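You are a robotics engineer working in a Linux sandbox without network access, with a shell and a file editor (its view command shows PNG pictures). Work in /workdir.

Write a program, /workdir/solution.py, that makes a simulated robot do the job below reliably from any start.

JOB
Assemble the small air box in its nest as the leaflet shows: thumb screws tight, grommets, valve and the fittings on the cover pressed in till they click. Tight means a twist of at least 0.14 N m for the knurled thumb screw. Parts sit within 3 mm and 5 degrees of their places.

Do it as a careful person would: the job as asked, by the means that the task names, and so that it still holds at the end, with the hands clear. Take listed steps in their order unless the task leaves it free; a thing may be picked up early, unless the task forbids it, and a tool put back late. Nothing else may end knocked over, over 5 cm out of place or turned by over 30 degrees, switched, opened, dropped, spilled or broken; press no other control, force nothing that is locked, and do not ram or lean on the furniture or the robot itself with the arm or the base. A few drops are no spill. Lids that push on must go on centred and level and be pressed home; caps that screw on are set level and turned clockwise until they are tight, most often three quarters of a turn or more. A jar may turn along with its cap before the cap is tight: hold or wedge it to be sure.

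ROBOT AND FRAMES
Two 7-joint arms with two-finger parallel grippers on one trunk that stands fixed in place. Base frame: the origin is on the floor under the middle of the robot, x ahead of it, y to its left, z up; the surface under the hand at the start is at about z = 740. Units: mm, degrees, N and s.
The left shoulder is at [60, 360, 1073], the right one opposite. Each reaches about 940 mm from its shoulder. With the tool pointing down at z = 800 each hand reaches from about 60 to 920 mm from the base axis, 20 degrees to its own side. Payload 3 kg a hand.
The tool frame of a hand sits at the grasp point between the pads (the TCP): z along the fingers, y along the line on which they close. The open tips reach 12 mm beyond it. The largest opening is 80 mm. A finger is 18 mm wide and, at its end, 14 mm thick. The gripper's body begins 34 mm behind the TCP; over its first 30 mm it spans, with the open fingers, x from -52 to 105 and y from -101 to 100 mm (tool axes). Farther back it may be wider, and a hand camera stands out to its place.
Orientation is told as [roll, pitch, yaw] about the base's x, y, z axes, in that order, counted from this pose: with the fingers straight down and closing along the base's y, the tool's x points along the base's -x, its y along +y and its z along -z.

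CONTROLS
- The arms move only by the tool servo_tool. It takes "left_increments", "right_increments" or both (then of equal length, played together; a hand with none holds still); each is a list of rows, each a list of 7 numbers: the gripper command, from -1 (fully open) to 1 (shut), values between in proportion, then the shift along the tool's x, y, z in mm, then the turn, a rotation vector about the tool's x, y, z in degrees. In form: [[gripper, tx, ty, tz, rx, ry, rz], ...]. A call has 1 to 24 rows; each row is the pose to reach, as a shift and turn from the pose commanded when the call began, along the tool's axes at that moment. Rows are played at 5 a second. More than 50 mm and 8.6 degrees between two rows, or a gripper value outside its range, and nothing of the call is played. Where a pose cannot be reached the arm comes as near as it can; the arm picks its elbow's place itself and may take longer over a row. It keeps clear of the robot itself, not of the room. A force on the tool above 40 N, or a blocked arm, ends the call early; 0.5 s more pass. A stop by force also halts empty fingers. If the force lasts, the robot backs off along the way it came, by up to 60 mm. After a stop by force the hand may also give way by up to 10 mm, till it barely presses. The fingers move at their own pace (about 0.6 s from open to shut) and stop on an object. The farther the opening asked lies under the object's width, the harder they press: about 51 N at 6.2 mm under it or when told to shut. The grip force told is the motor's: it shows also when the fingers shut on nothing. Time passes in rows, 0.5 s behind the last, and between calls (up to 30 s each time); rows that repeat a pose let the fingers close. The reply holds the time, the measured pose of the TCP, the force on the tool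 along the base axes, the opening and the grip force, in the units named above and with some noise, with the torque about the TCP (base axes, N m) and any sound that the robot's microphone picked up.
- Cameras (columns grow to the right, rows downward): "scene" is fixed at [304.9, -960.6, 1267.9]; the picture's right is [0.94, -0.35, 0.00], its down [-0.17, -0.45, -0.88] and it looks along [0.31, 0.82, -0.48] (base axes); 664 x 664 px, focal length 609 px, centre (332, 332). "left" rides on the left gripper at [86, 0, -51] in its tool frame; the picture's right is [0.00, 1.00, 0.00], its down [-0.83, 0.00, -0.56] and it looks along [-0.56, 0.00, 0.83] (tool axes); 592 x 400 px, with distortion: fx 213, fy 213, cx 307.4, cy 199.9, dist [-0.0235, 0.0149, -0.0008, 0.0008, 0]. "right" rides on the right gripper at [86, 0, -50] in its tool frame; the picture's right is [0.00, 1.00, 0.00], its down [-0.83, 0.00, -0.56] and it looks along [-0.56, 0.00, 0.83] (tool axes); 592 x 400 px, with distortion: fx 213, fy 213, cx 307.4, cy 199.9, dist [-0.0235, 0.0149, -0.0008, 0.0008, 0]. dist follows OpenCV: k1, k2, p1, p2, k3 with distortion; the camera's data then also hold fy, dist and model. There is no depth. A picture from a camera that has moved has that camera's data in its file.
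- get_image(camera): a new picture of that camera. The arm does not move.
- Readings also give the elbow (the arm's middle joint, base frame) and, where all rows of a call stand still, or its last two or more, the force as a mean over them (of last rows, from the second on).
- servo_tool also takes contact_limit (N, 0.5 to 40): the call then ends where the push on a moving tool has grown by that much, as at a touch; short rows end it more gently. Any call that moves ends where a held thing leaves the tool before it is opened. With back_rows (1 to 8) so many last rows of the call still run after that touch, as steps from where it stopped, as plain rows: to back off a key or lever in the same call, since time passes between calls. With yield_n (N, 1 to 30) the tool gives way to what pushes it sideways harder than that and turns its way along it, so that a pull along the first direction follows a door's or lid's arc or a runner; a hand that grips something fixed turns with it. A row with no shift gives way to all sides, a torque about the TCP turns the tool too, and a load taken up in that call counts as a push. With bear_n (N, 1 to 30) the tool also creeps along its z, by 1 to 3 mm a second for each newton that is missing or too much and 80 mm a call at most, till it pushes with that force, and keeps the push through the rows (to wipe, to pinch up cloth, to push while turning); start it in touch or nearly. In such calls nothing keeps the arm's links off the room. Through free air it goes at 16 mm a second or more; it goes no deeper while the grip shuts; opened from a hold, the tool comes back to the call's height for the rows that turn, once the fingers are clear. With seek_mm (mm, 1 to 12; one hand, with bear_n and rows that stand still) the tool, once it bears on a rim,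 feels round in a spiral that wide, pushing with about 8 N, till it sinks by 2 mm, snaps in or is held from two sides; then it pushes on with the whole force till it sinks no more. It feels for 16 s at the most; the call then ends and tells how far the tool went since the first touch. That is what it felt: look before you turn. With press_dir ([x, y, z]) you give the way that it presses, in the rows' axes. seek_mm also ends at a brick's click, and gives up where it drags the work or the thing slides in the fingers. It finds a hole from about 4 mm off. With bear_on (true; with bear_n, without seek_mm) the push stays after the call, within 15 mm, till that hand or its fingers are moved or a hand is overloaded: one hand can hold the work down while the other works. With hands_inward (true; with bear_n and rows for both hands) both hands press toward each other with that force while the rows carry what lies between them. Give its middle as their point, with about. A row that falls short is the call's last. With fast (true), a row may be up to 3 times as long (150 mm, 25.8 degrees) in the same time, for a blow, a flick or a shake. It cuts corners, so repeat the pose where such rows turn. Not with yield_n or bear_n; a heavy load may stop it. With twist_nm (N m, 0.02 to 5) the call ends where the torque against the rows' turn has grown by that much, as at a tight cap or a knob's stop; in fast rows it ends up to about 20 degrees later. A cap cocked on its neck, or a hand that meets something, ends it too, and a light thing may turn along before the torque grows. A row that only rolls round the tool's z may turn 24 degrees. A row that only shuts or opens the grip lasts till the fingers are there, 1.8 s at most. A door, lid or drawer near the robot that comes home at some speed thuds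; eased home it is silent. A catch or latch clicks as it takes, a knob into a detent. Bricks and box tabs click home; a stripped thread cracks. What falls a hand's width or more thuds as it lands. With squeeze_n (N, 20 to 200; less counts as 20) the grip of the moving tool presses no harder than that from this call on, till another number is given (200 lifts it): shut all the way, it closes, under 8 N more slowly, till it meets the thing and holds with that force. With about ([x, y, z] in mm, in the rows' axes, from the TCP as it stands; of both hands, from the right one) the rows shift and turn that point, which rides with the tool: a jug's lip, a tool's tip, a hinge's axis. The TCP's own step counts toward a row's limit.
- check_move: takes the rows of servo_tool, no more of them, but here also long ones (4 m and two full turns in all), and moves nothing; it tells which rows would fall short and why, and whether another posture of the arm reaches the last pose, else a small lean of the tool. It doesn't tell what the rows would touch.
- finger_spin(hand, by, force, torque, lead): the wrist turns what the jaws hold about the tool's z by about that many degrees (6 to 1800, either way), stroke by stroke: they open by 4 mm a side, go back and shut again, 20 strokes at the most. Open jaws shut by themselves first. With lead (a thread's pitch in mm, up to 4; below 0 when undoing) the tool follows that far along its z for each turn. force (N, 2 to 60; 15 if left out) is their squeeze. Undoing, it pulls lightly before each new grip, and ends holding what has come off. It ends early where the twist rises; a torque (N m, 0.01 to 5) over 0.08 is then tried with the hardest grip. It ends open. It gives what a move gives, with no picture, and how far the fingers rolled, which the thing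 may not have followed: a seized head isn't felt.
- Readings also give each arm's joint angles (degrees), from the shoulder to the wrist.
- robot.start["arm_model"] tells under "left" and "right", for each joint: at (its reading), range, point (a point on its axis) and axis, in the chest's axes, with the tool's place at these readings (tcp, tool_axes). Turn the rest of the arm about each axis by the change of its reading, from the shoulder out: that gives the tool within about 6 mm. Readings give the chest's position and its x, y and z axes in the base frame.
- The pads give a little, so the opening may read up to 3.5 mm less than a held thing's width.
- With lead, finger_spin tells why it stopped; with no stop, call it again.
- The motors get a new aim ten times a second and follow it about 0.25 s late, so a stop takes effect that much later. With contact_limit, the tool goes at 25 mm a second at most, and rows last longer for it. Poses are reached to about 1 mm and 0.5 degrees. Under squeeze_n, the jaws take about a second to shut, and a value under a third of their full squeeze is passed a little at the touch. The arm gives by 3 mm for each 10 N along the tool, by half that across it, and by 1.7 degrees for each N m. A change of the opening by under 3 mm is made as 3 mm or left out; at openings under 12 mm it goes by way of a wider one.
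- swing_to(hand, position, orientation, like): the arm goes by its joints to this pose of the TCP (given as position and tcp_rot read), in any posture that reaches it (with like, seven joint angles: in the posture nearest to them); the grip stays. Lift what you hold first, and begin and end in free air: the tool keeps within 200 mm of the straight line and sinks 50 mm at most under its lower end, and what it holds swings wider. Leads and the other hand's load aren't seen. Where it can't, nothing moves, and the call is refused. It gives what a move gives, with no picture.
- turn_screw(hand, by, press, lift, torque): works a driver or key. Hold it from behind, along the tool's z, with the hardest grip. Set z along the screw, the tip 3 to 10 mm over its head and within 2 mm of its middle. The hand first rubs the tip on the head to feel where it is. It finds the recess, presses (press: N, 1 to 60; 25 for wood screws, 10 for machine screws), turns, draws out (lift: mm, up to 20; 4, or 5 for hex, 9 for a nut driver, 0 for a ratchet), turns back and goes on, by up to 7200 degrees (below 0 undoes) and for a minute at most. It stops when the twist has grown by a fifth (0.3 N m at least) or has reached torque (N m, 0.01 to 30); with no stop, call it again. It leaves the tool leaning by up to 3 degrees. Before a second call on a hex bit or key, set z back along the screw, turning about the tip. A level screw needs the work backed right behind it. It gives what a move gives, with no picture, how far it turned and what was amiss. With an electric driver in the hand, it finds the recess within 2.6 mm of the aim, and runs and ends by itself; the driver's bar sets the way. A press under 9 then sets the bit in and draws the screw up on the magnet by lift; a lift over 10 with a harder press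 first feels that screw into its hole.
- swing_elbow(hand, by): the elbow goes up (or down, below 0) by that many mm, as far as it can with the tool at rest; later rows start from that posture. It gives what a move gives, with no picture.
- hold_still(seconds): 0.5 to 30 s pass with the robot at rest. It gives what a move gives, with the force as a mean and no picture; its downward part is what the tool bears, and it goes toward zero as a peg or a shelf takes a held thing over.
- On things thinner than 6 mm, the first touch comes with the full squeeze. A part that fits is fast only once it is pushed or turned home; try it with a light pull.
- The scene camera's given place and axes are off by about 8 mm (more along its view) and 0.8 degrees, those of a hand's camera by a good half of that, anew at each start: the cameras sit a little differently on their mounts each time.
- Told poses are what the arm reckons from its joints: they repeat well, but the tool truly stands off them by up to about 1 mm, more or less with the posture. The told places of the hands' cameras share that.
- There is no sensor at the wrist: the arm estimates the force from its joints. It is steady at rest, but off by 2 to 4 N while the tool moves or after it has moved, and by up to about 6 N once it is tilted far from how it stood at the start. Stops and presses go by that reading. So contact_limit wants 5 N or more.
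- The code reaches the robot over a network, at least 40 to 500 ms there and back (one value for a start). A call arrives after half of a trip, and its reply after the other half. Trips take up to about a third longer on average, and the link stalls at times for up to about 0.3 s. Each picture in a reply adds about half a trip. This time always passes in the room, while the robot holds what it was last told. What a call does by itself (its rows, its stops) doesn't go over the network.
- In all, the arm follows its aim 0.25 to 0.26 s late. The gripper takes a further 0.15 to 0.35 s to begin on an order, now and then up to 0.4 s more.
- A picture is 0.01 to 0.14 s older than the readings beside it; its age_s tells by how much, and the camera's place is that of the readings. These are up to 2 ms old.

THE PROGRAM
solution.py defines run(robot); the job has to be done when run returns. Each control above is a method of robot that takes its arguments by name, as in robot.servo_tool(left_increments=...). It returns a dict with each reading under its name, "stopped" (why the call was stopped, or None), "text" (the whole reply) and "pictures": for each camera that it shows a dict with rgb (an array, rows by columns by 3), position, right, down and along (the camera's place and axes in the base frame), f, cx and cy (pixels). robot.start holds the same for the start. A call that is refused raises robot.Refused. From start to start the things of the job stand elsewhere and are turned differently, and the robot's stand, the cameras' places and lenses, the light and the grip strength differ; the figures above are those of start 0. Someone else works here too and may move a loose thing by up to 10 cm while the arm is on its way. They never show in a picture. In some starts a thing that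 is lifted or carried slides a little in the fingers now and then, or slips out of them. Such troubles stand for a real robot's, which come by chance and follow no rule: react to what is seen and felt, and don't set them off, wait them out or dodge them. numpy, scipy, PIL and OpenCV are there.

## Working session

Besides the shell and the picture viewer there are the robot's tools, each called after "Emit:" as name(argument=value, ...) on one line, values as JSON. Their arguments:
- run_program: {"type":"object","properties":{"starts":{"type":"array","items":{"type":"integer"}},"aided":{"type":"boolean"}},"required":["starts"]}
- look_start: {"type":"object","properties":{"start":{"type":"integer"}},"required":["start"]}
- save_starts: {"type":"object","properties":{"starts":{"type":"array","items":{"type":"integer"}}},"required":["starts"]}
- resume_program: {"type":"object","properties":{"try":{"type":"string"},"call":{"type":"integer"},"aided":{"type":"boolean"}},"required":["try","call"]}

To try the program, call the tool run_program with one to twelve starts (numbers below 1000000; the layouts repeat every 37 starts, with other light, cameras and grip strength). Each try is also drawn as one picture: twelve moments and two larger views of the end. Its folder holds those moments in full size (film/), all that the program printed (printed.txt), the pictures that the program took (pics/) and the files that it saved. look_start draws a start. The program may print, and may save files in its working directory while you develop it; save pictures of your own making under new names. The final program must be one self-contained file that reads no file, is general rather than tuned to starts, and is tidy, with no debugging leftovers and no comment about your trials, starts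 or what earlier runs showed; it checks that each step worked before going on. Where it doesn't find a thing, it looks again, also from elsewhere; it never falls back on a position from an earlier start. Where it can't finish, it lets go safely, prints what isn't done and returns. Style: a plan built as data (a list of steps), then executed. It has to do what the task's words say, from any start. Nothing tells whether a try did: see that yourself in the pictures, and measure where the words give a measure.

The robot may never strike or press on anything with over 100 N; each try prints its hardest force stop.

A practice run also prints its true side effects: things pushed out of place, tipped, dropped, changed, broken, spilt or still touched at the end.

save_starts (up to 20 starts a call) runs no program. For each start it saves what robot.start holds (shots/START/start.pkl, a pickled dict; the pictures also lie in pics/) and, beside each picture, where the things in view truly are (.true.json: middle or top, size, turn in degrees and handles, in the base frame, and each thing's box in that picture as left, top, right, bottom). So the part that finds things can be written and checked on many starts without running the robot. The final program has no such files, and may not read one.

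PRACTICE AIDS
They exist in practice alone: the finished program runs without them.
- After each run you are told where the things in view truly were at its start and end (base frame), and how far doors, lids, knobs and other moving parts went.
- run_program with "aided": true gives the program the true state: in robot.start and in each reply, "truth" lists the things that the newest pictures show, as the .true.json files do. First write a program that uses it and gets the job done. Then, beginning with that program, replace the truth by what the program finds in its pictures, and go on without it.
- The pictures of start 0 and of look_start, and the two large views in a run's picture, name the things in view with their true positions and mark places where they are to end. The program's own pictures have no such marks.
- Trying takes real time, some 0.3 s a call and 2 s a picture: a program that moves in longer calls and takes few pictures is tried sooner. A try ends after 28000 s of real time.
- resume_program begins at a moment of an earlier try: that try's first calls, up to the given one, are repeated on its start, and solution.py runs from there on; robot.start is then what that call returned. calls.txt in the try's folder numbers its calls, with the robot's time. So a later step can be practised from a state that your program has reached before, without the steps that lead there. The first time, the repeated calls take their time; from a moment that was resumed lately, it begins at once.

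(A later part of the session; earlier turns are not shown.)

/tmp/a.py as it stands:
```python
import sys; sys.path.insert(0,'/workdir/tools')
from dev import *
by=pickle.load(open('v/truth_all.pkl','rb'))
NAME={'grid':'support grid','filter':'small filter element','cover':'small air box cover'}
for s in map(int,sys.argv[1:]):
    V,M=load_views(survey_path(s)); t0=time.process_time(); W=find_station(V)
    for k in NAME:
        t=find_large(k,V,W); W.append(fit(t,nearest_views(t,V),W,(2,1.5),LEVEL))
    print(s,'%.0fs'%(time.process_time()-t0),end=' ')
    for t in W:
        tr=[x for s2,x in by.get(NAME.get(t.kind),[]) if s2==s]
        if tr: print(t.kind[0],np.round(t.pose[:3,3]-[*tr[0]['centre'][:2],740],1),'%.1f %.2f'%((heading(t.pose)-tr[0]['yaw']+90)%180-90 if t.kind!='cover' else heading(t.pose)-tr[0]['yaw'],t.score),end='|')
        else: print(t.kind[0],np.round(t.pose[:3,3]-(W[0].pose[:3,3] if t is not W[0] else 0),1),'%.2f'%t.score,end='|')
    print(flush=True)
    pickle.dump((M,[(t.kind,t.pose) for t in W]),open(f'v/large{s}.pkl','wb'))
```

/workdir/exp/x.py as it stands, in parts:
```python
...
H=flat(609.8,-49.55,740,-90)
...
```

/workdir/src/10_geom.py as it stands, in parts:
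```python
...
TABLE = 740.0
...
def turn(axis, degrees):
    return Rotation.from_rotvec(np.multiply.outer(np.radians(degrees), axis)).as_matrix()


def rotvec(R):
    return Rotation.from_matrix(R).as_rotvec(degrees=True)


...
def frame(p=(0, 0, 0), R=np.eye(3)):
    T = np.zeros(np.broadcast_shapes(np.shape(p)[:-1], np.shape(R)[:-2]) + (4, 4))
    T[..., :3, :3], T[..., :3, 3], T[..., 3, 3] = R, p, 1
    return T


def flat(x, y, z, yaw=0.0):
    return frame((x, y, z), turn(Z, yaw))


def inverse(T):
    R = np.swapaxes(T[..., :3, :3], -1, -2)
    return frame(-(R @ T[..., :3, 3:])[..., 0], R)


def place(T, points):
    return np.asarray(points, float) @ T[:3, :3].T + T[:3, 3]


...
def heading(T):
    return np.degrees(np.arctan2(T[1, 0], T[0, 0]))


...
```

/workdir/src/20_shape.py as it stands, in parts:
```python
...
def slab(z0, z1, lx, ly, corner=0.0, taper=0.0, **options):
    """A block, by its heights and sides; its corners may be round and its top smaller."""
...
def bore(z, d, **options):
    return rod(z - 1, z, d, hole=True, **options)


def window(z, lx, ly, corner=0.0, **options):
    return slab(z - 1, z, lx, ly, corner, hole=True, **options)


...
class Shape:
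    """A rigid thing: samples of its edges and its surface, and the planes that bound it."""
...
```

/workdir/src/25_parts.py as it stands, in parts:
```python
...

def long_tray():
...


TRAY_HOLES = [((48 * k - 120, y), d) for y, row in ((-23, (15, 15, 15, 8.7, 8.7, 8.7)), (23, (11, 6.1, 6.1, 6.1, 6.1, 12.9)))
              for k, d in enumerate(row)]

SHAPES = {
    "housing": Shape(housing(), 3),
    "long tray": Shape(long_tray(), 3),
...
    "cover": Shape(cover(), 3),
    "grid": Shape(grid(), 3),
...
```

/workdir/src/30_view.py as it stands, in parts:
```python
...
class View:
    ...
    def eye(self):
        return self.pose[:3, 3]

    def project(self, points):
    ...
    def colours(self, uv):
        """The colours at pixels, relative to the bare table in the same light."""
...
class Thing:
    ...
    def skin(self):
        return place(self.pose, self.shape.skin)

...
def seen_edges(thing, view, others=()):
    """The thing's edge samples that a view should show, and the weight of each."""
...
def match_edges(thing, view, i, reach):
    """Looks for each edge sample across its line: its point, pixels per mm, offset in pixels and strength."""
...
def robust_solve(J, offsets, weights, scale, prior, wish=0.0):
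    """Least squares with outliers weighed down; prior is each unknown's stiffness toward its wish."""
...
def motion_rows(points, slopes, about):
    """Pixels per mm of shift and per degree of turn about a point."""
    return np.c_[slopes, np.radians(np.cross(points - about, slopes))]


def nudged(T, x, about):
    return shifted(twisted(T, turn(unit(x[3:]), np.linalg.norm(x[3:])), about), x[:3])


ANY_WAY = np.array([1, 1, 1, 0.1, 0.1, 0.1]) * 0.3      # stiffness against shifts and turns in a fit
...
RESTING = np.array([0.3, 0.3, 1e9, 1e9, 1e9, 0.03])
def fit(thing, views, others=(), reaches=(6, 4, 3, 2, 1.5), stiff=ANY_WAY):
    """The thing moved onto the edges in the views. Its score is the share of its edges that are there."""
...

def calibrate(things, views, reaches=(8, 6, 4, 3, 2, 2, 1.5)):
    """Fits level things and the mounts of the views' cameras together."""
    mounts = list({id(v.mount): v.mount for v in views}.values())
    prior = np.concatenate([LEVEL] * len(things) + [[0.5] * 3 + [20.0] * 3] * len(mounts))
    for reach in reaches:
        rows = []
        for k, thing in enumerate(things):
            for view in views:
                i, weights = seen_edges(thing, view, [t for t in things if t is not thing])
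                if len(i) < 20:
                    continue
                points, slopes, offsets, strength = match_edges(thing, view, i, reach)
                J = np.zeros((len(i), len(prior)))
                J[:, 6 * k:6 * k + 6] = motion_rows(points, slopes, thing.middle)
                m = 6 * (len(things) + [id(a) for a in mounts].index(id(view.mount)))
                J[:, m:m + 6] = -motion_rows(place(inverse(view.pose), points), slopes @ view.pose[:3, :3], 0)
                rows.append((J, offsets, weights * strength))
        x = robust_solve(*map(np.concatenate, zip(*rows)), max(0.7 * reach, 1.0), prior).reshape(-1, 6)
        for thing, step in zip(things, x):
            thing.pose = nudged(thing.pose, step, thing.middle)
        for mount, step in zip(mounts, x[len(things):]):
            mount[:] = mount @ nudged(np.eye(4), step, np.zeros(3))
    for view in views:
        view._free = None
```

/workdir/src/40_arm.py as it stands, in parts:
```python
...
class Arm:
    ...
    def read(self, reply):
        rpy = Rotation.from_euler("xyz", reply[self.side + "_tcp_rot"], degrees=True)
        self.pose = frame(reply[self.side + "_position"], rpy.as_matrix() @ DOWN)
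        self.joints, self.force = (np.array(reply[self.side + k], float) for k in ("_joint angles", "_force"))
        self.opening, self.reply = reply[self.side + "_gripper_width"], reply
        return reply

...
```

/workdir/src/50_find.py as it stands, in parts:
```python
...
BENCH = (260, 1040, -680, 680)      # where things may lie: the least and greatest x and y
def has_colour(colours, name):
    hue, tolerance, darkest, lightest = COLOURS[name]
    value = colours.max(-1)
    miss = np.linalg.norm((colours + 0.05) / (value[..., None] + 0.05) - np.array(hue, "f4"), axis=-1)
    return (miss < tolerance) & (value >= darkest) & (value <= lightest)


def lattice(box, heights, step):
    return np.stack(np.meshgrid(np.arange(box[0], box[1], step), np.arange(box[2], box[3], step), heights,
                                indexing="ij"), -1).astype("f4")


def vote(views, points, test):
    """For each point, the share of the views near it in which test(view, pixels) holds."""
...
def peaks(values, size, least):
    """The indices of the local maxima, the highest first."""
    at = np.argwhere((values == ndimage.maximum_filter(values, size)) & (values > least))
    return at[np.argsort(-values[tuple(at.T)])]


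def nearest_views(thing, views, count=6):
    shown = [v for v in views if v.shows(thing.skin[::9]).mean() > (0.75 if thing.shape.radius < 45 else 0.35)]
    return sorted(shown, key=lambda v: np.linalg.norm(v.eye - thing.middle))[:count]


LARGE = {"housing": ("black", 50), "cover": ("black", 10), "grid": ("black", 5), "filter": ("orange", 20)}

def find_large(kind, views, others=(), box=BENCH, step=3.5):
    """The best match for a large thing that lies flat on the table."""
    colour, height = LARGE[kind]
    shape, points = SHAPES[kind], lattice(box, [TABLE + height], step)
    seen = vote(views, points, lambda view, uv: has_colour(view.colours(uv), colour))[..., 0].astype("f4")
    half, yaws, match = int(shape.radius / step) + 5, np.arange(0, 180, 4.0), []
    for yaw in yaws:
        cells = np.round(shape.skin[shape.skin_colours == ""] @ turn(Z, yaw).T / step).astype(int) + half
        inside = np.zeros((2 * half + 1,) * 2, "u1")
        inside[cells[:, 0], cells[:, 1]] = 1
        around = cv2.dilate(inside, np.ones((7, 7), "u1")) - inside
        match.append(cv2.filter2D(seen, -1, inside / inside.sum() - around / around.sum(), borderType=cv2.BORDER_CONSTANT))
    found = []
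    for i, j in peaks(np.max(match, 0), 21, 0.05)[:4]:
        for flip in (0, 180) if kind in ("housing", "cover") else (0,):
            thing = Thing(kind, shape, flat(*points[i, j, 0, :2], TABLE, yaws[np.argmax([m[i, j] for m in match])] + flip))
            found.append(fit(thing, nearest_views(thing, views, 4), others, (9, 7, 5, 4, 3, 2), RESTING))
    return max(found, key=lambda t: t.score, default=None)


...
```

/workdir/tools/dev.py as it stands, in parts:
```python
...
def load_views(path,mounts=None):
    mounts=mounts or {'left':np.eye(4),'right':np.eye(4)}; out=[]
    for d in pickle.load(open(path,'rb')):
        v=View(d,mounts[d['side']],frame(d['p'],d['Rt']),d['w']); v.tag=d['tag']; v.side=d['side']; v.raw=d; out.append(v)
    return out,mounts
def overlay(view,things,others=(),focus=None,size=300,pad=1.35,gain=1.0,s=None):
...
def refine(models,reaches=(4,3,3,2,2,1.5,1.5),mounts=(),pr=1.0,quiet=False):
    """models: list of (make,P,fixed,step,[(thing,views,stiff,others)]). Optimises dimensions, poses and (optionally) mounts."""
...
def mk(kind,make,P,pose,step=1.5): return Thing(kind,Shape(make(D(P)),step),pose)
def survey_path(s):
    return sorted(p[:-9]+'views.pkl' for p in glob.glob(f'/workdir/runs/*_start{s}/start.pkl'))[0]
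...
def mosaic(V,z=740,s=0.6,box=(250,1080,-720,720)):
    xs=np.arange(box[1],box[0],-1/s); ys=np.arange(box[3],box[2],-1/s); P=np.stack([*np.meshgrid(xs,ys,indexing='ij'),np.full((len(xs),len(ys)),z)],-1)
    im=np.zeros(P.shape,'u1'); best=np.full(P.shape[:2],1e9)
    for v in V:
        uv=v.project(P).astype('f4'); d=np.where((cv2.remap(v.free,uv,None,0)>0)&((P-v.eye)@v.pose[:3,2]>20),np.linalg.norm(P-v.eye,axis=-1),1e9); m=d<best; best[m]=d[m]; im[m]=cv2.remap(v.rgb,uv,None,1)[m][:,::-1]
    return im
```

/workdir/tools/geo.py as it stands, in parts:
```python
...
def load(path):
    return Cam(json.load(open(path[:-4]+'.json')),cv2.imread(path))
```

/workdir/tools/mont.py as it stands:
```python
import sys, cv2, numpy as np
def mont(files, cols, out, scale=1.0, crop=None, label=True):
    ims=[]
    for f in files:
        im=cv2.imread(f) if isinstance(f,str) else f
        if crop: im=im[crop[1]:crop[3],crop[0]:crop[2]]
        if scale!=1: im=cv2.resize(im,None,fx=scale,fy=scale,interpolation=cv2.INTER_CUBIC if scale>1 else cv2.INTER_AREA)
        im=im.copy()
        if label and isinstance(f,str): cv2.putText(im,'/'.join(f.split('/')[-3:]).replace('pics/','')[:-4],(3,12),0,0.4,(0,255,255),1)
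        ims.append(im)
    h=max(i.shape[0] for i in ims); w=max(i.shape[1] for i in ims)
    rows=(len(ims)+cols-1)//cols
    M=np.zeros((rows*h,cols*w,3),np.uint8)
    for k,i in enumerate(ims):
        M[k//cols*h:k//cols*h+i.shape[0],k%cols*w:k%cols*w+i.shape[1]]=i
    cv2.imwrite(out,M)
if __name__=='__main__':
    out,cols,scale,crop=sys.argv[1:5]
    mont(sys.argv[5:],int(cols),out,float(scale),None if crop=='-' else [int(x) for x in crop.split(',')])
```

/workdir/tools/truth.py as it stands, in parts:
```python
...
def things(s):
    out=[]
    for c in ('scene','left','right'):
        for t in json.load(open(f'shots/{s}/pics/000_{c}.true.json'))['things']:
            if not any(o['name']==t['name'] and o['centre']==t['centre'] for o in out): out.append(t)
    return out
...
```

```bash
cd /workdir && python3 - <<'E'
p='src/25_parts.py'; s=open(p).read()
s=s.replace('''def long_tray():
    return [slab(0, 20, 289.7, 95.9, 6)] + [bore(20, d, at=at, sides=16) for at, d in TRAY_HOLES]


TRAY_HOLES = [((48 * k - 120, y), d) for y, row in ((-23, (15, 15, 15, 8.7, 8.7, 8.7)), (23, (11, 6.1, 6.1, 6.1, 6.1, 12.9)))
              for k, d in enumerate(row)]
''','''def trays():
    """The two trays that are screwed down behind the nest, in the housing's frame."""
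    pieces = [slab(0, 19.3, 289.7, 95.9, 6, at=(0, 165.3)), slab(0, 12.3, 249.8, 95.7, 6, at=(290, 165.2)),
              window(12.3, 114.3, 3.6, at=(231.8, 137.3))]
    for y, row in ((142.3, (15, 15, 15, 8.7, 8.7, 8.7)), (188.3, (11, 6.1, 6.1, 6.1, 6.1, 12.9))):
        pieces += [bore(19.3, d, at=(48 * k - 120, y), sides=16) for k, d in enumerate(row)]
    return pieces

''')
s=s.replace('''    "long tray": Shape(long_tray(), 3),
    "short tray": Shape([slab(0, 13, 249.8, 95.7, 6), window(13, 114.3, 3.6, at=(-58.2, -27.9))], 3),
''','''    "trays": Shape(trays(), 4),
''')
open(p,'w').write(s)
p='src/30_view.py'; s=open(p).read()
s=s[:s.index("def calibrate")]+'''def calibrate(things, views, reaches=(18, 15, 12, 10, 8, 6, 5, 4, 3, 2, 2, 1.5)):
    """Fits things that rest on the table as one, together with the mounts of the views' cameras."""
    mounts = list({id(v.mount): v.mount for v in views}.values())
    prior, about = np.concatenate([RESTING] + [[0.5] * 3 + [20.0] * 3] * len(mounts)), things[0].middle
    seen = [(t, v, *seen_edges(t, v, [o for o in things if o is not t])) for t in things for v in views]
    for reach in reaches:
        rows = []
        for thing, view, i, weights in (s for s in seen if len(s[2]) > 20):
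            points, slopes, offsets, strength = match_edges(thing, view, i, reach)
            J = np.zeros((len(i), 1 + len(mounts), 6))
            J[:, 0] = motion_rows(points, slopes, about)
            J[:, 1 + [id(m) for m in mounts].index(id(view.mount))] = \\
                -motion_rows(place(inverse(view.pose), points), slopes @ view.pose[:3, :3], 0)
            rows.append((J.reshape(len(i), -1), offsets, weights * strength))
        x = robust_solve(*map(np.concatenate, zip(*rows)), max(0.7 * reach, 1.0), prior).reshape(-1, 6)
        for thing in things:
            thing.pose = nudged(thing.pose, x[0], about)
        for mount, step in zip(mounts, x[1:]):
            mount[:] = mount @ nudged(np.eye(4), step, np.zeros(3))
    for view in views:
        view._free = None
'''
open(p,'w').write(s)
p='src/50_find.py'; s=open(p).read()
s=s[:s.index("def find_large")]+'''def flat_guesses(kind, views, box=BENCH, step=3.5):
    """Poses at which a large thing, flat on the table, would cover a patch of its colour."""
    colour, height = LARGE[kind]
    shape, points = SHAPES[kind], lattice(box, [TABLE + height], step)
    seen = vote(views, points, lambda view, uv: has_colour(view.colours(uv), colour))[..., 0].astype("f4")
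    half, yaws, match = int(shape.radius / step) + 5, np.arange(0, 180, 4.0), []
    for yaw in yaws:
        cells = np.round(shape.skin[shape.skin_colours == ""] @ turn(Z, yaw).T / step).astype(int) + half
        inside = np.zeros((2 * half + 1,) * 2, "u1")
        inside[cells[:, 0], cells[:, 1]] = 1
        around = cv2.dilate(inside, np.ones((7, 7), "u1")) - inside
        match.append(cv2.filter2D(seen, -1, inside / inside.sum() - around / around.sum(), borderType=cv2.BORDER_CONSTANT))
    return [flat(*points[i, j, 0, :2], TABLE, yaws[np.argmax([m[i, j] for m in match])] + flip)
            for i, j in peaks(np.max(match, 0), 21, 0.05)[:4] for flip in (0, 180)]


def find_large(kind, views, others):
    guesses = [Thing(kind, SHAPES[kind], pose) for pose in flat_guesses(kind, views)]
    return max((fit(t, nearest_views(t, views, 4), others, (9, 7, 5, 4, 3, 2), RESTING) for t in guesses),
               key=lambda t: t.score, default=None)


def find_station(views):
    """The housing in its nest and the trays behind it. The cameras' mounts are corrected on them."""
    def blue_behind(pose):
        return vote(views, place(pose, SHAPES["trays"].skin[::9]), lambda v, uv: has_colour(v.colours(uv), "blue")).mean()

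    pose = max(flat_guesses("housing", views), key=blue_behind, default=np.eye(4))
    station = [Thing(kind, SHAPES[kind], pose) for kind in ("housing", "trays")]
    if blue_behind(pose) < 0.4:
        return station
    near = [v for v in views if np.linalg.norm(station[1].skin[::9] - v.eye, axis=1).min() < 270
            or np.linalg.norm(station[0].middle - v.eye) < 270]
    calibrate(station, near)
    return [fit(t, nearest_views(t, near, 8), station, (2, 1.5), RESTING) for t in station]
'''
s=s.replace("else 0.35)]","else 0.3)]")
open(p,'w').write(s)
E
cat > /tmp/all.sh <<'E'
export OMP_NUM_THREADS=1 OPENBLAS_NUM_THREADS=1; cd /workdir; (python3 $1 $(seq 0 2 36) > /tmp/o1 2>&1 &  python3 $1 $(seq 1 2 36) >/tmp/o2 2>&1; wait); cat /tmp/o1 /tmp/o2 | sort -n -s | tr -s ' '
E
cp /tmp/all.sh tools/all.sh; chmod +x tools/all.sh; sed -i "s/print(s,'%.0fs'%(time.process_time()-t0),end=' ')/print(s,'%.0fs'%(time.process_time()-t0),end=' '); np.set_printoptions(precision=1)/" /tmp/a.py; cp /tmp/a.py tools/large.py; tools/all.sh tools/large.py
```

```text
0 6s h [609.9 -48.9 740. ] 0.61|t [-0.4 -0.1 -0. ] 0.76|g [-0.2 2.5 -0.6] 0.1 0.52|f [ 0.2 1.2 -0.2] -0.1 0.65|c [-0.2 1.2 0.1] -0.0 0.69|
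1 6s h [560.7 -50.7 740. ] 0.68|t [-0.2 0.1 -0. ] 0.75|g [ 1.2 -0.5 -0.4] 0.2 0.57|f [ 1. -0.7 0. ] 0.1 0.71|c [ 1.1 -0.6 0.4] -0.4 0.68|
2 6s h [561. 49.7 740. ] 0.61|t [-0.3 0.1 -0. ] 0.69|g [ 1.3 -0.5 -0.8] 0.2 0.55|f [ 2. -0.3 -0.2] 0.1 0.72|c [0.8 0.1 0.4] -0.6 0.69|
3 6s h [610.9 100.3 740. ] 0.67|t [-0.4 0.2 0. ] 0.68|g [ 1.2 0.1 -0.2] 0.3 0.48|f [ 1.5 0.3 -0.1] -0.5 0.73|c [0.4 0.3 0.3] -0.6 0.68|
4 6s h [561.3 50.2 740. ] 0.60|t [-0.1 -0.2 -0. ] 0.69|g [ 0.9 -0.4 -0. ] 0.2 0.48|f [ 1.6 0.7 -0.1] -0.0 0.69|c [ 1.2 -0.5 0.5] -0.3 0.65|
5 6s h [609.6 -0.6 740. ] 0.68|t [-0.3 -0.2 0. ] 0.75|g [ 0.1 -1. -0.3] -0.2 0.52|f [-0.1 -1. -0. ] 0.4 0.66|c [-0.1 -0.5 0.2] -0.4 0.66|
6 5s h [559.2 51.4 740. ] 0.59|t [-0.2 -0.2 -0. ] 0.68|g [-0.3 1.5 -0.4] 0.4 0.53|f [-0.6 1.4 0.1] -0.1 0.69|c [-1.1 1.3 0.8] -0.1 0.66|
7 6s h [560.5 -50.7 740. ] 0.67|t [-0.2 -0.1 0. ] 0.76|g [ 1.3 -0.6 -0.3] -0.2 0.49|f [ 1.2 -0.7 -0. ] 0.5 0.69|c [ 0.7 -0.6 0.4] 0.3 0.70|
8 6s h [559.9 101.5 740. ] 0.60|t [-0.3 0.1 0. ] 0.71|g [ 0.1 1.3 -0.3] 0.3 0.47|f [-0.1 1.6 -0.3] 0.4 0.67|c [-0.4 1. 0.5] -0.3 0.66|
9 6s h [559. -50.8 740. ] 0.62|t [-0.1 -0. -0. ] 0.72|g [-1.2 -0.1 -0.2] 0.5 0.48|f [-1.3 -1. -0.1] -0.2 0.65|c [-1.3 -1.1 0.3] -0.0 0.70|
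10 6s h [560.1 50. 740. ] 0.57|t [-0.2 0.4 -0. ] 0.70|g [ 0.2 -1.1 -0.6] 0.4 0.56|f [ 0.8 -0.2 -0.2] -0.4 0.73|c [0.4 0.6 0.4] -0.1 0.65|
11 6s h [609.6 0.7 740. ] 0.64|t [-0.2 -0.1 -0. ] 0.75|g [-0.3 1.3 -0.2] -0.1 0.56|f [-0.1 0.3 0.1] -0.5 0.70|c [0.5 0.7 0.2] 0.4 0.70|
12 6s h [560.4 98.8 740. ] 0.63|t [-0.2 0. 0. ] 0.77|g [ 0.2 -0.6 -0.4] -0.0 0.55|f [ 0.9 -0.7 -0.1] -0.1 0.74|c [ 0. -1.1 0. ] -0.3 0.65|
13 5s h [560. 101. 740.] 0.61|t [-0.2 -0.2 0. ] 0.71|g [ 0.4 1.5 -0.1] -0.2 0.49|f [-0.5 1. -0.1] -0.1 0.68|c [-0.2 1.1 0.1] -0.3 0.65|
14 6s h [561. -49.9 740. ] 0.69|t [-0.2 -0.1 -0. ] 0.75|g [ 1.9 0.6 -0.5] -0.5 0.54|f [ 1.4 0.6 -0. ] 0.2 0.67|c [ 0.7 0.2 -0. ] -0.4 0.66|
15 6s h [558.8 49. 740. ] 0.68|t [-0.3 -0.2 -0. ] 0.73|g [-1.3 -1.5 -0.3] -0.0 0.54|f [-1. -1.3 0.5] -0.1 0.72|c [-0.7 -1. 0.4] -0.0 0.71|
16 5s h [609.8 100.9 740. ] 0.63|t [-0.3 -0.4 0. ] 0.75|g [ 0.3 0.8 -0.2] 0.4 0.55|f [-0.2 0.4 -0.1] -0.2 0.71|c [0.5 0.5 0.3] -0.4 0.65|
17 6s h [560.9 100.3 740. ] 0.64|t [-0.2 0. -0. ] 0.78|g [ 1.4 0.3 -0.3] -0.5 0.53|f [ 0.6 0.6 -0.1] 0.2 0.66|c [0.3 0.5 0.7] 0.2 0.72|
18 6s h [560.9 -50. 740. ] 0.61|t [-0.3 -0. -0. ] 0.73|g [ 1.2 0. -0.4] 0.3 0.53|f [1.2 0.5 0.2] 0.1 0.69|c [ 0.9 -0.1 0.4] 0.4 0.64|
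19 6s h [559.7 -50.7 740. ] 0.59|t [-0. 0.1 -0. ] 0.70|g [-0.4 -0.3 0. ] -0.1 0.53|f [-1. -0.5 0.5] -0.4 0.72|c [-0.5 -0.7 0. ] -0.5 0.62|
20 6s h [558.4 0.5 740. ] 0.54|t [0.1 0.1 0. ] 0.61|g [-2.2 0.2 -0.2] -0.1 0.43|f [-1.8 0.3 0.4] 0.4 0.62|c [-0.9 0.4 0. ] -0.1 0.67|
21 6s h [560. -1.1 740. ] 0.65|t [-0.2 0. -0. ] 0.73|g [-0.3 -1.8 -0.6] 0.1 0.49|f [-0.4 -1.6 0.4] 0.3 0.62|c [ 0.1 -0.8 0.5] -0.4 0.73|
22 6s h [560.6 0.2 740. ] 0.63|t [-0.3 -0.2 -0. ] 0.65|g [ 1.2 0.6 -0.4] 0.2 0.57|f [ 1.7 0.2 -0.6] -0.4 0.71|c [ 0.4 -0.4 0.5] -0.4 0.61|
23 6s h [560.2 148.1 740. ] 0.59|t [-0.3 -0.1 0. ] 0.70|g [-0.2 -2.3 0.1] 0.2 0.45|f [ 0.4 -1.9 -0.1] 0.2 0.73|c [ 0.6 -1.1 0.2] -0.2 0.59|
24 5s h [609.6 -0.6 740. ] 0.66|t [-0.4 0.1 0. ] 0.68|g [-1.5 -0.3 -0.2] -0.1 0.53|f [-1.2 -0.3 -0.1] -0.1 0.68|c [ 0.1 -0.7 -0.1] 0.2 0.68|
25 6s h [561.4 50.5 740. ] 0.62|t [-0.3 -0.2 -0. ] 0.67|g [ 0.9 0.9 -0.5] -0.3 0.52|f [1.7 1. 0. ] -0.3 0.73|c [ 0.1 -0.3 0.9] 0.0 0.69|
26 6s h [561. 50.1 740. ] 0.66|t [-0.2 -0.1 -0. ] 0.70|g [ 0.1 -0.1 -0.2] -0.3 0.56|f [ 1.4 -0.4 0.1] 0.4 0.76|c [0.9 0. 0.6] -0.4 0.66|
27 6s h [558.6 49.8 740. ] 0.63|t [-0.4 -0.2 -0. ] 0.73|g [-1.7 -0.8 -0.2] 0.0 0.45|f [-1.7 -0.6 0.1] -0.3 0.66|c [-1.7 -0.6 0.5] 0.5 0.67|
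28 6s h [610.6 -0.6 740. ] 0.65|t [-0.6 0.2 -0. ] 0.69|g [ 0.7 -0.5 -0.3] -0.3 0.52|f [ 1. -0.3 0.3] 0.5 0.66|c [ 0.3 -0. 0.6] -0.3 0.68|
29 6s h [560.7 -49.6 740. ] 0.68|t [-0.2 -0. -0. ] 0.74|g [ 0.3 0.2 -0.2] -0.5 0.59|f [0.9 0.5 0.1] -0.1 0.70|c [1.2 0.3 0.5] -0.1 0.68|
30 6s h [559.8 49.1 740. ] 0.66|t [-0.1 -0.1 -0. ] 0.75|g [-0.2 -1.2 -0.1] -0.1 0.56|f [-0.2 -0.7 0.4] -0.4 0.70|c [ 0.4 -1. 0.1] 0.6 0.70|
31 6s h [610.1 -50.8 740. ] 0.63|t [-0.2 0. -0. ] 0.74|g [-0.1 -0.9 -0.8] 0.5 0.54|f [ 0.3 -0.7 -0.4] 0.4 0.73|c [ 0.2 -0.9 0.2] 0.2 0.64|
32 6s h [559.7 -50.6 740. ] 0.65|t [-0.1 -0.1 -0. ] 0.80|g [-0.9 -1.6 -0.1] 0.0 0.53|f [-0.3 -1.1 0.4] -0.4 0.69|c [ 0. -1. 0.2] 0.2 0.69|
33 6s h [609.6 49.2 740. ] 0.63|t [-0.2 -0.2 0. ] 0.76|g [-0.6 -1.5 -0.2] -0.3 0.55|f [-0.8 -1.3 0.2] 0.1 0.71|c [-0.4 -1.1 -0. ] 0.1 0.67|
34 5s h [608.9 99.4 740. ] 0.65|t [-0.4 -0.1 0. ] 0.71|g [-1. -0.8 -0. ] 0.6 0.58|f [-2. -0.6 0.2] -0.1 0.69|c [-0.2 -1. -0.1] 0.2 0.65|
35 6s h [610.1 50.4 740. ] 0.67|t [-0.3 -0. 0. ] 0.68|g [ 0.7 1. -0.5] 0.3 0.56|f [0.9 0.6 0.1] -0.5 0.71|c [-0. 0.6 0.3] -0.0 0.68|
36 6s h [558.3 -0.3 740. ] 0.63|t [-0. 0.2 -0. ] 0.71|g [-0.3 -0.7 -0.7] -0.4 0.55|f [-1.1 -0.4 -0.1] 0.2 0.72|c [-1.3 0.1 0.7] -0.0 0.71|
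```

```bash
cd /workdir && cat >> tools/dev.py <<'E'
def survey(s):
    M,W=pickle.load(open(f'/workdir/v/large{s}.pkl','rb')); V,M=load_views(survey_path(s),M)
    return V,M,[Thing(k,SHAPES[k],T,1) for k,T in W]
E
cat > /tmp/a.py <<'E'
import sys; sys.path.insert(0,'/workdir/tools')
from dev import *
ims=[]
for s in (0,14,20,29):
    V,M,W=survey(s)
    for side in('left','right'):
        vs=[v for v in V if v.side==side]; im=np.mean([v.rgb for v in vs],0); v=vs[0]
        print(s,side,M[side][:3,3],rotvec(M[side][:3,:3]),(inverse(v.tool)@v.pose)[:3,3],v.f,v.centre)
        for sg in(1,-1):
            c=v.project(place(v.tool,[0,sg*47,0])); k=5; A=np.array([[k,0,170-k*c[0]],[0,k,150-k*c[1]]])
            o=cv2.warpAffine((255*(im[...,::-1]/255)**.6).astype('u1'),A,(340,300),flags=cv2.INTER_CUBIC)
            for P in itertools.product((-9,9),(40*sg,54*sg),(-6,12)):
                p=v.project(place(v.tool,P))@A[:,:2].T+A[:,2]; cv2.circle(o,tuple(np.round(p).astype(int)),2,(0,255,0) if P[0]>0 else (0,0,255),-1)
            ims.append(o)
mont(ims,4,'v/b.png')
E
python3 /tmp/a.py
```

```text
0 left [-1.42  0.16 -2.41] [ 0.15 -0.13  0.4 ] [ 88.13  -0.34 -51.93] [213. 213.] [307.4 199.9]
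0 right [ 1.91  4.32 -8.16] [-0.06 -0.49  0.07] [ 87.11   2.67 -58.79] [213. 213.] [307.4 199.9]
14 left [-2.32 -1.07  5.15] [-0.41  0.1   0.13] [ 83.15  -2.01 -45.33] [213. 213.] [307.4 199.9]
14 right [-6.45  2.06  3.77] [ 0.43 -0.5   0.14] [ 81.09  -5.88 -48.09] [213. 213.] [307.4 199.9]
20 left [4.61 2.31 3.14] [ 0.28 -0.12  0.02] [ 84.3    5.39 -47.86] [213. 213.] [307.4 199.9]
20 right [-1.68  0.8  -0.55] [-0.3  -0.5   0.19] [ 86.29  -1.4  -50.8 ] [213. 213.] [307.4 199.9]
29 left [  2.51  -0.83 -16.14] [-0.52 -0.28  0.23] [ 91.73   2.34 -59.43] [213. 213.] [307.4 199.9]
29 right [ 1.31 -2.48  6.77] [ 0.12 -0.06  0.02] [ 83.69   1.62 -42.72] [213. 213.] [307.4 199.9]
```

View /workdir/v/b.png

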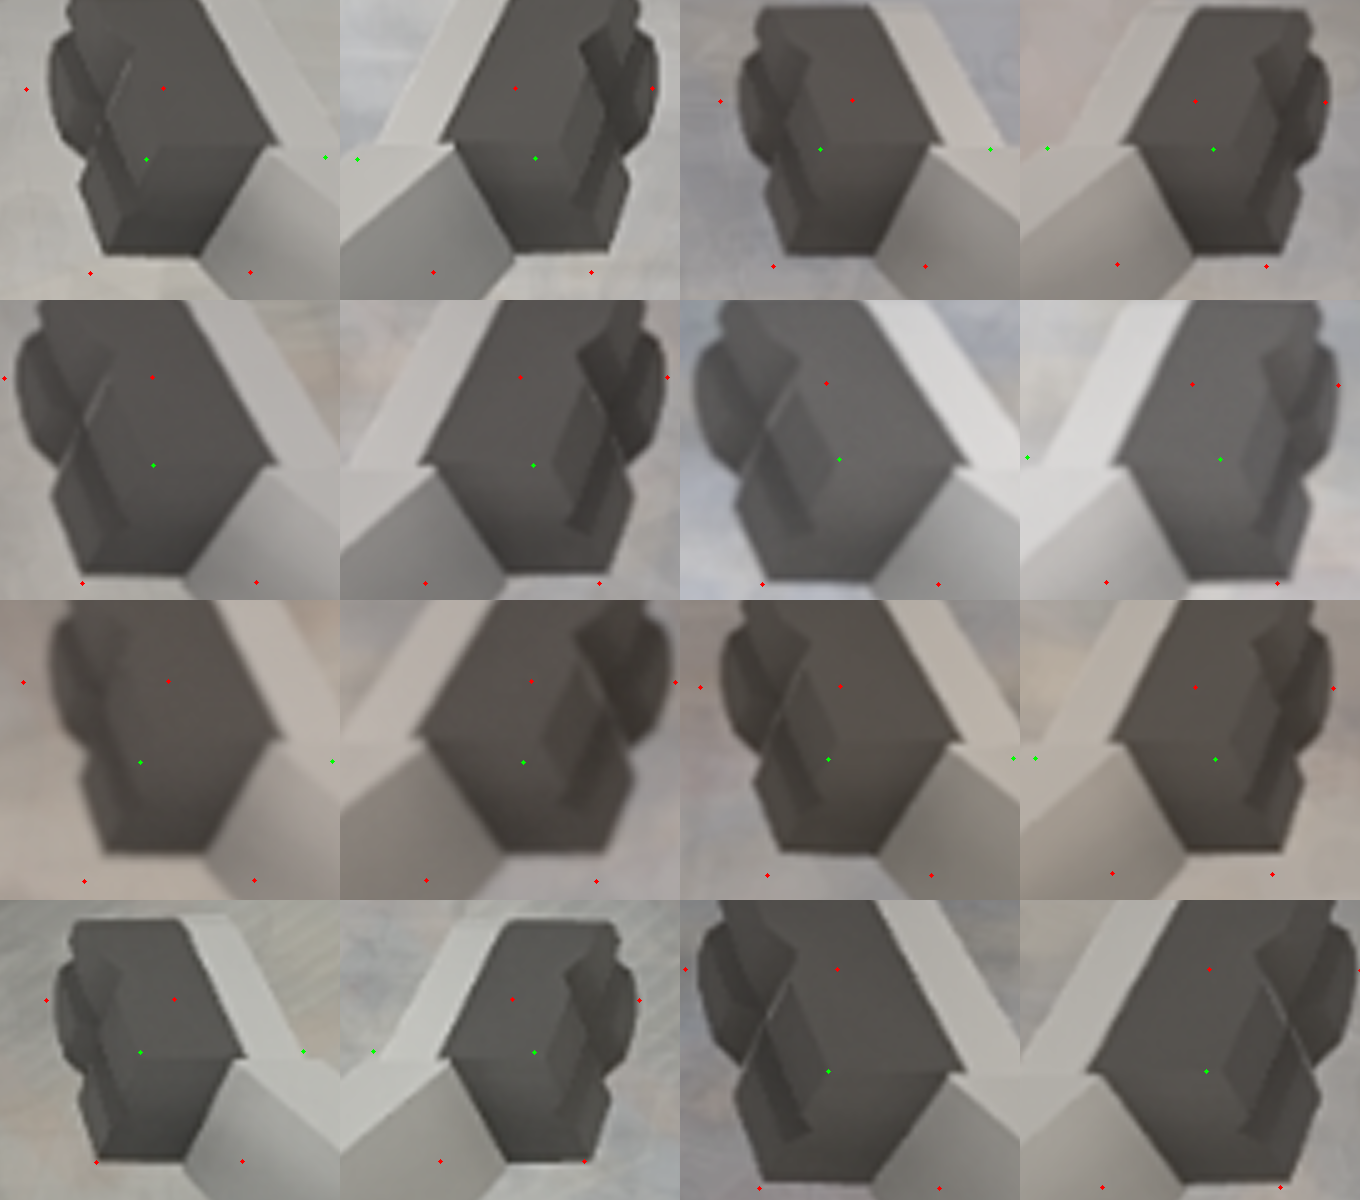

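```bash
cd /workdir && cat > /tmp/a.py <<'E'
import sys; sys.path.insert(0,'/workdir/tools')
from dev import *
ims=[]
sh=Shape([slab(-2,0,420,297,at=(0,148.5))],8)
for s in (0,1,2,3,4,5,6,7,8,9,12,20,23,31):
    V,M,W=survey(s); H=W[0].pose
    T=H@frame((0,240,0),turn(X,61.4))
    t=Thing('leaflet',sh,T); vs=[v for v in V if v.eye[0]>590 and abs(v.eye[1]-H[1,3])<400]
    t=fit(t,vs,W[:2],(25,20,15,12,9,6,4,3,2),ANY_WAY); L=inverse(H)@t.pose
    print(s,L[:3,3],rotvec(L[:3,:3]),'%.2f'%t.score)
    if s in(0,3,12): ims+=[overlay(v,[t],s=1)[:352] for v in nearest_views(t,vs,12)[:3]]
mont(ims,3,'v/b.png',.85)
E
python3 /tmp/a.py
```

```text
0 [ -0.13 237.15   5.27] [60.06 -0.    0.02] 0.85
1 [ 12.15 238.31   1.18] [58.83 -2.29 -0.23] 0.55
2 [  4.24 236.76   5.58] [59.69 -1.16 -1.68] 0.85
3 [ -0.05 237.5    5.12] [60.21  0.04 -0.05] 0.83
4 [ -0.35 237.48   5.38] [60.21  0.09  0.03] 0.84
5 [-14.4  238.32   4.93] [60.68 -0.15 -0.17] 0.86
6 [ -0.45 237.35   5.35] [60.11  0.14  0.04] 0.80
7 [ -0.3  237.49   5.27] [60.14 -0.05  0.01] 0.85
8 [ 13.71 233.84   5.55] [59.97 -0.73 -1.31] 0.83
9 [ 14.11 248.19   5.13] [60.15 -0.15 -0.14] 0.85
12 [ -0.23 237.2    5.78] [60.02 -0.09 -0.03] 0.89
20 [ -0.26 237.22   5.66] [59.98  0.17 -0.05] 0.75
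23 [ -0.46 237.35   5.63] [60.24 -0.2  -0.04] 0.83
31 [ 22.06 237.55   2.23] [56.39 -1.73  1.7 ] 0.63
```

View /workdir/v/b.png

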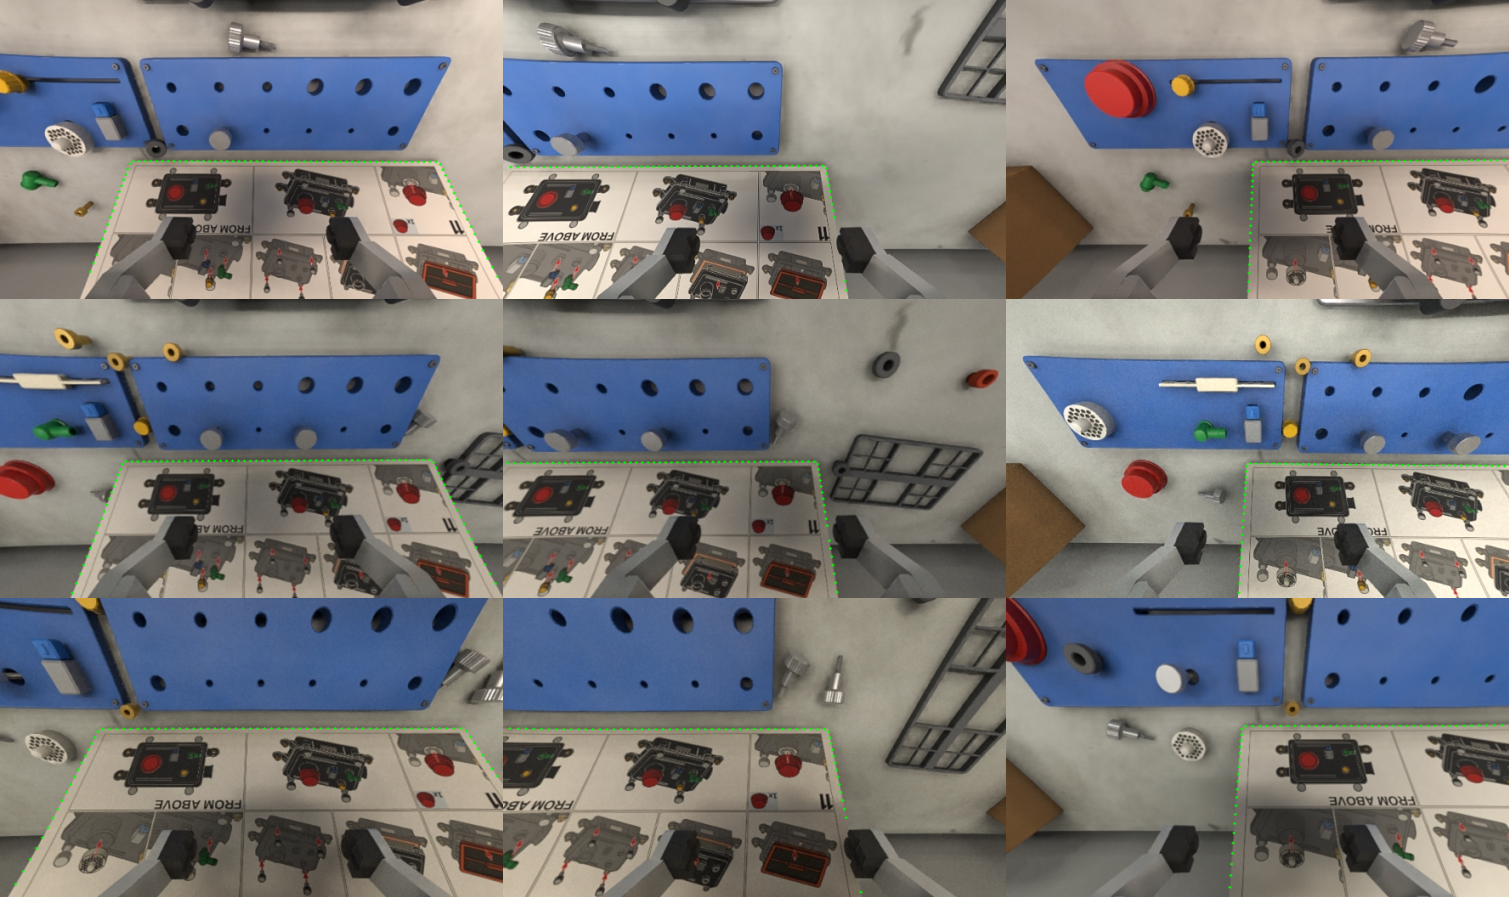

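View /workdir/shots/3/pics/000_scene.png

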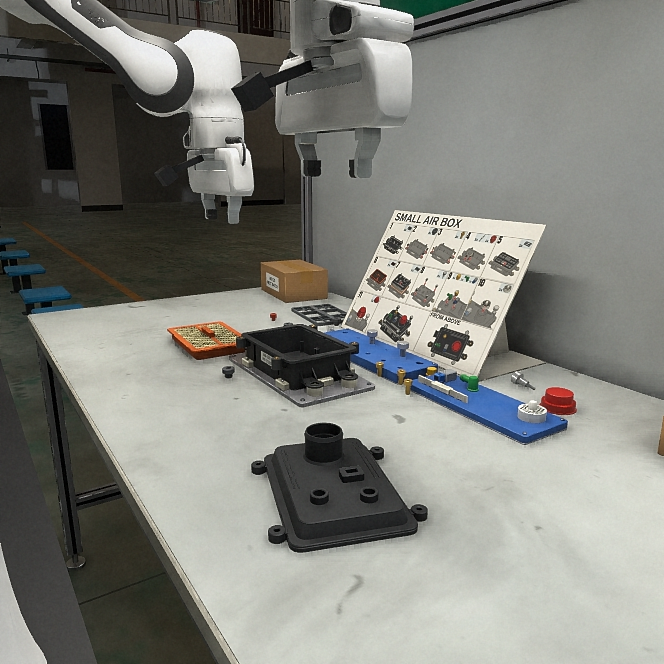

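```bash
cd /workdir && cat > /tmp/a.py <<'E'
import sys; sys.path.insert(0,'/workdir/tools')
from dev import *
ims=[]
for s in (0,1,2,3,8,12,20,23):
    V,M,W=survey(s); im=mosaic(V,s=1.0,box=(820,1120,-720,720)); cv2.putText(im,f'{s} H {W[0].pose[0,3]:.0f} {W[0].pose[1,3]:.0f}',(600,20),0,.6,(0,255,255),2)
    for x in range(850,1120,50): cv2.putText(im,f'-{x}',(0,1120-x+4),0,.4,(0,255,255),1)
    ims.append(im[20:260])
mont(ims[:6],1,'v/b.png',1)
E
python3 /tmp/a.py
```

```text
(no output)
```

View /workdir/v/b.png

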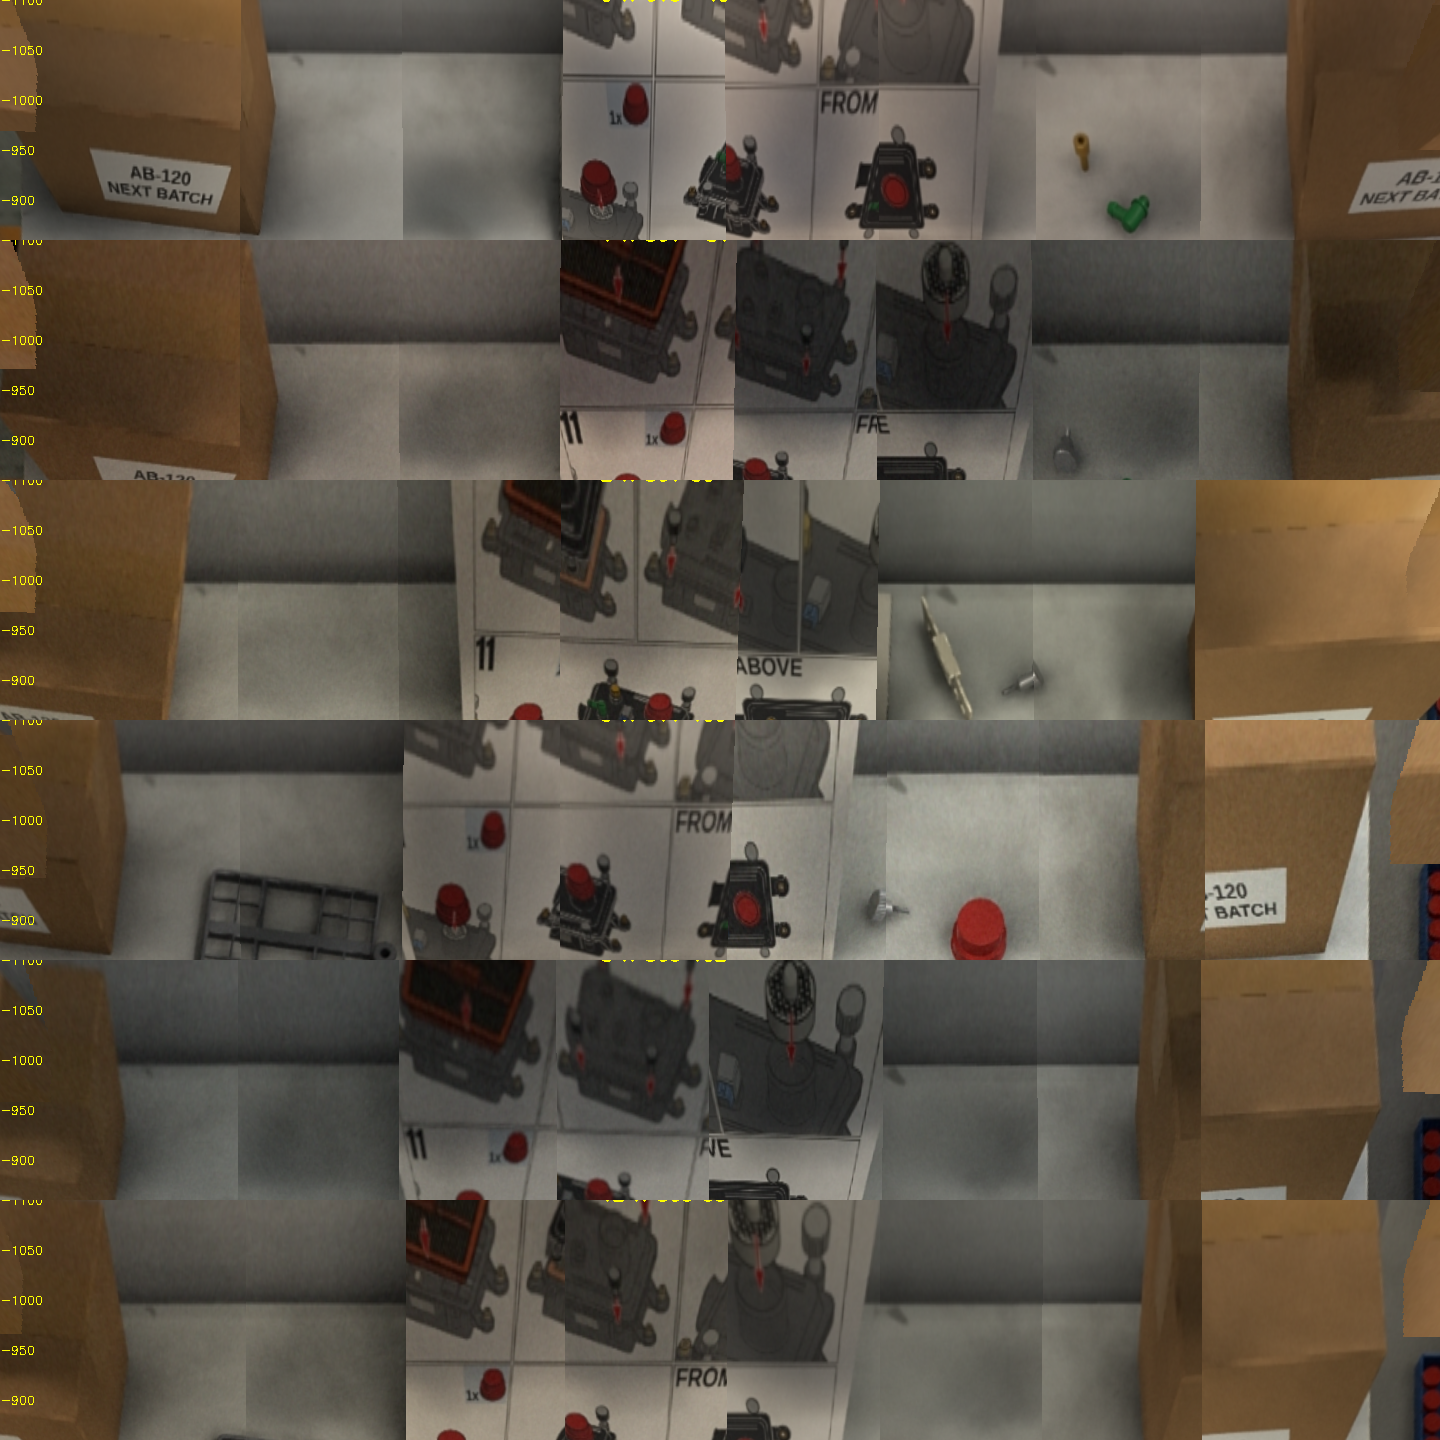

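```bash
cd /workdir && cat > /tmp/a.py <<'E'
import sys; sys.path.insert(0,'/workdir/tools')
from dev import *
ims=[]
make=lambda p:[slab(0,p.h,p.a,p.b)]
for s,c,yaw,P in ((3,(930,-515),4,dict(h=95,a=120,b=180)),(0,(937,545),-7,dict(h=95,a=120,b=190))):
    V,M,W=survey(s); H=W[0].pose
    t=mk('carton',make,P,flat(*c,740,yaw),4); vs=[v for v in V if v.eye[0]>480 and abs(v.eye[1]-c[1])<400]
    refine([(make,P,(),4,[(t,vs,RESTING,[])])],(25,22,20,15,12,9,6,4,3,2),pr=.05); L=inverse(H)@t.pose; print(L[:3,3],heading(L))
    ims+=[overlay(v,[t],s=1)[:352] for v in nearest_views(t,vs,12)[:3]]
mont(ims,3,'v/b.png',.85)
E
python3 /tmp/a.py
```

```text
carton h=78.8 a=135.2 b=179.4
    [ 928.9  -510.25  740.  ] mid [ 928.9  -510.25  779.39] yaw 3.8 tilt 0.0 score 0.59
median off 0.27
[610.4  318.24   0.  ] 93.79965319198034
carton h=84.1 a=129.7 b=200.0
    [941.48 551.88 740.  ] mid [941.48 551.88 782.06] yaw -7.1 tilt 0.0 score 0.66
median off 0.56
[-601.19  330.84   -0.  ] 83.00555547090273
```

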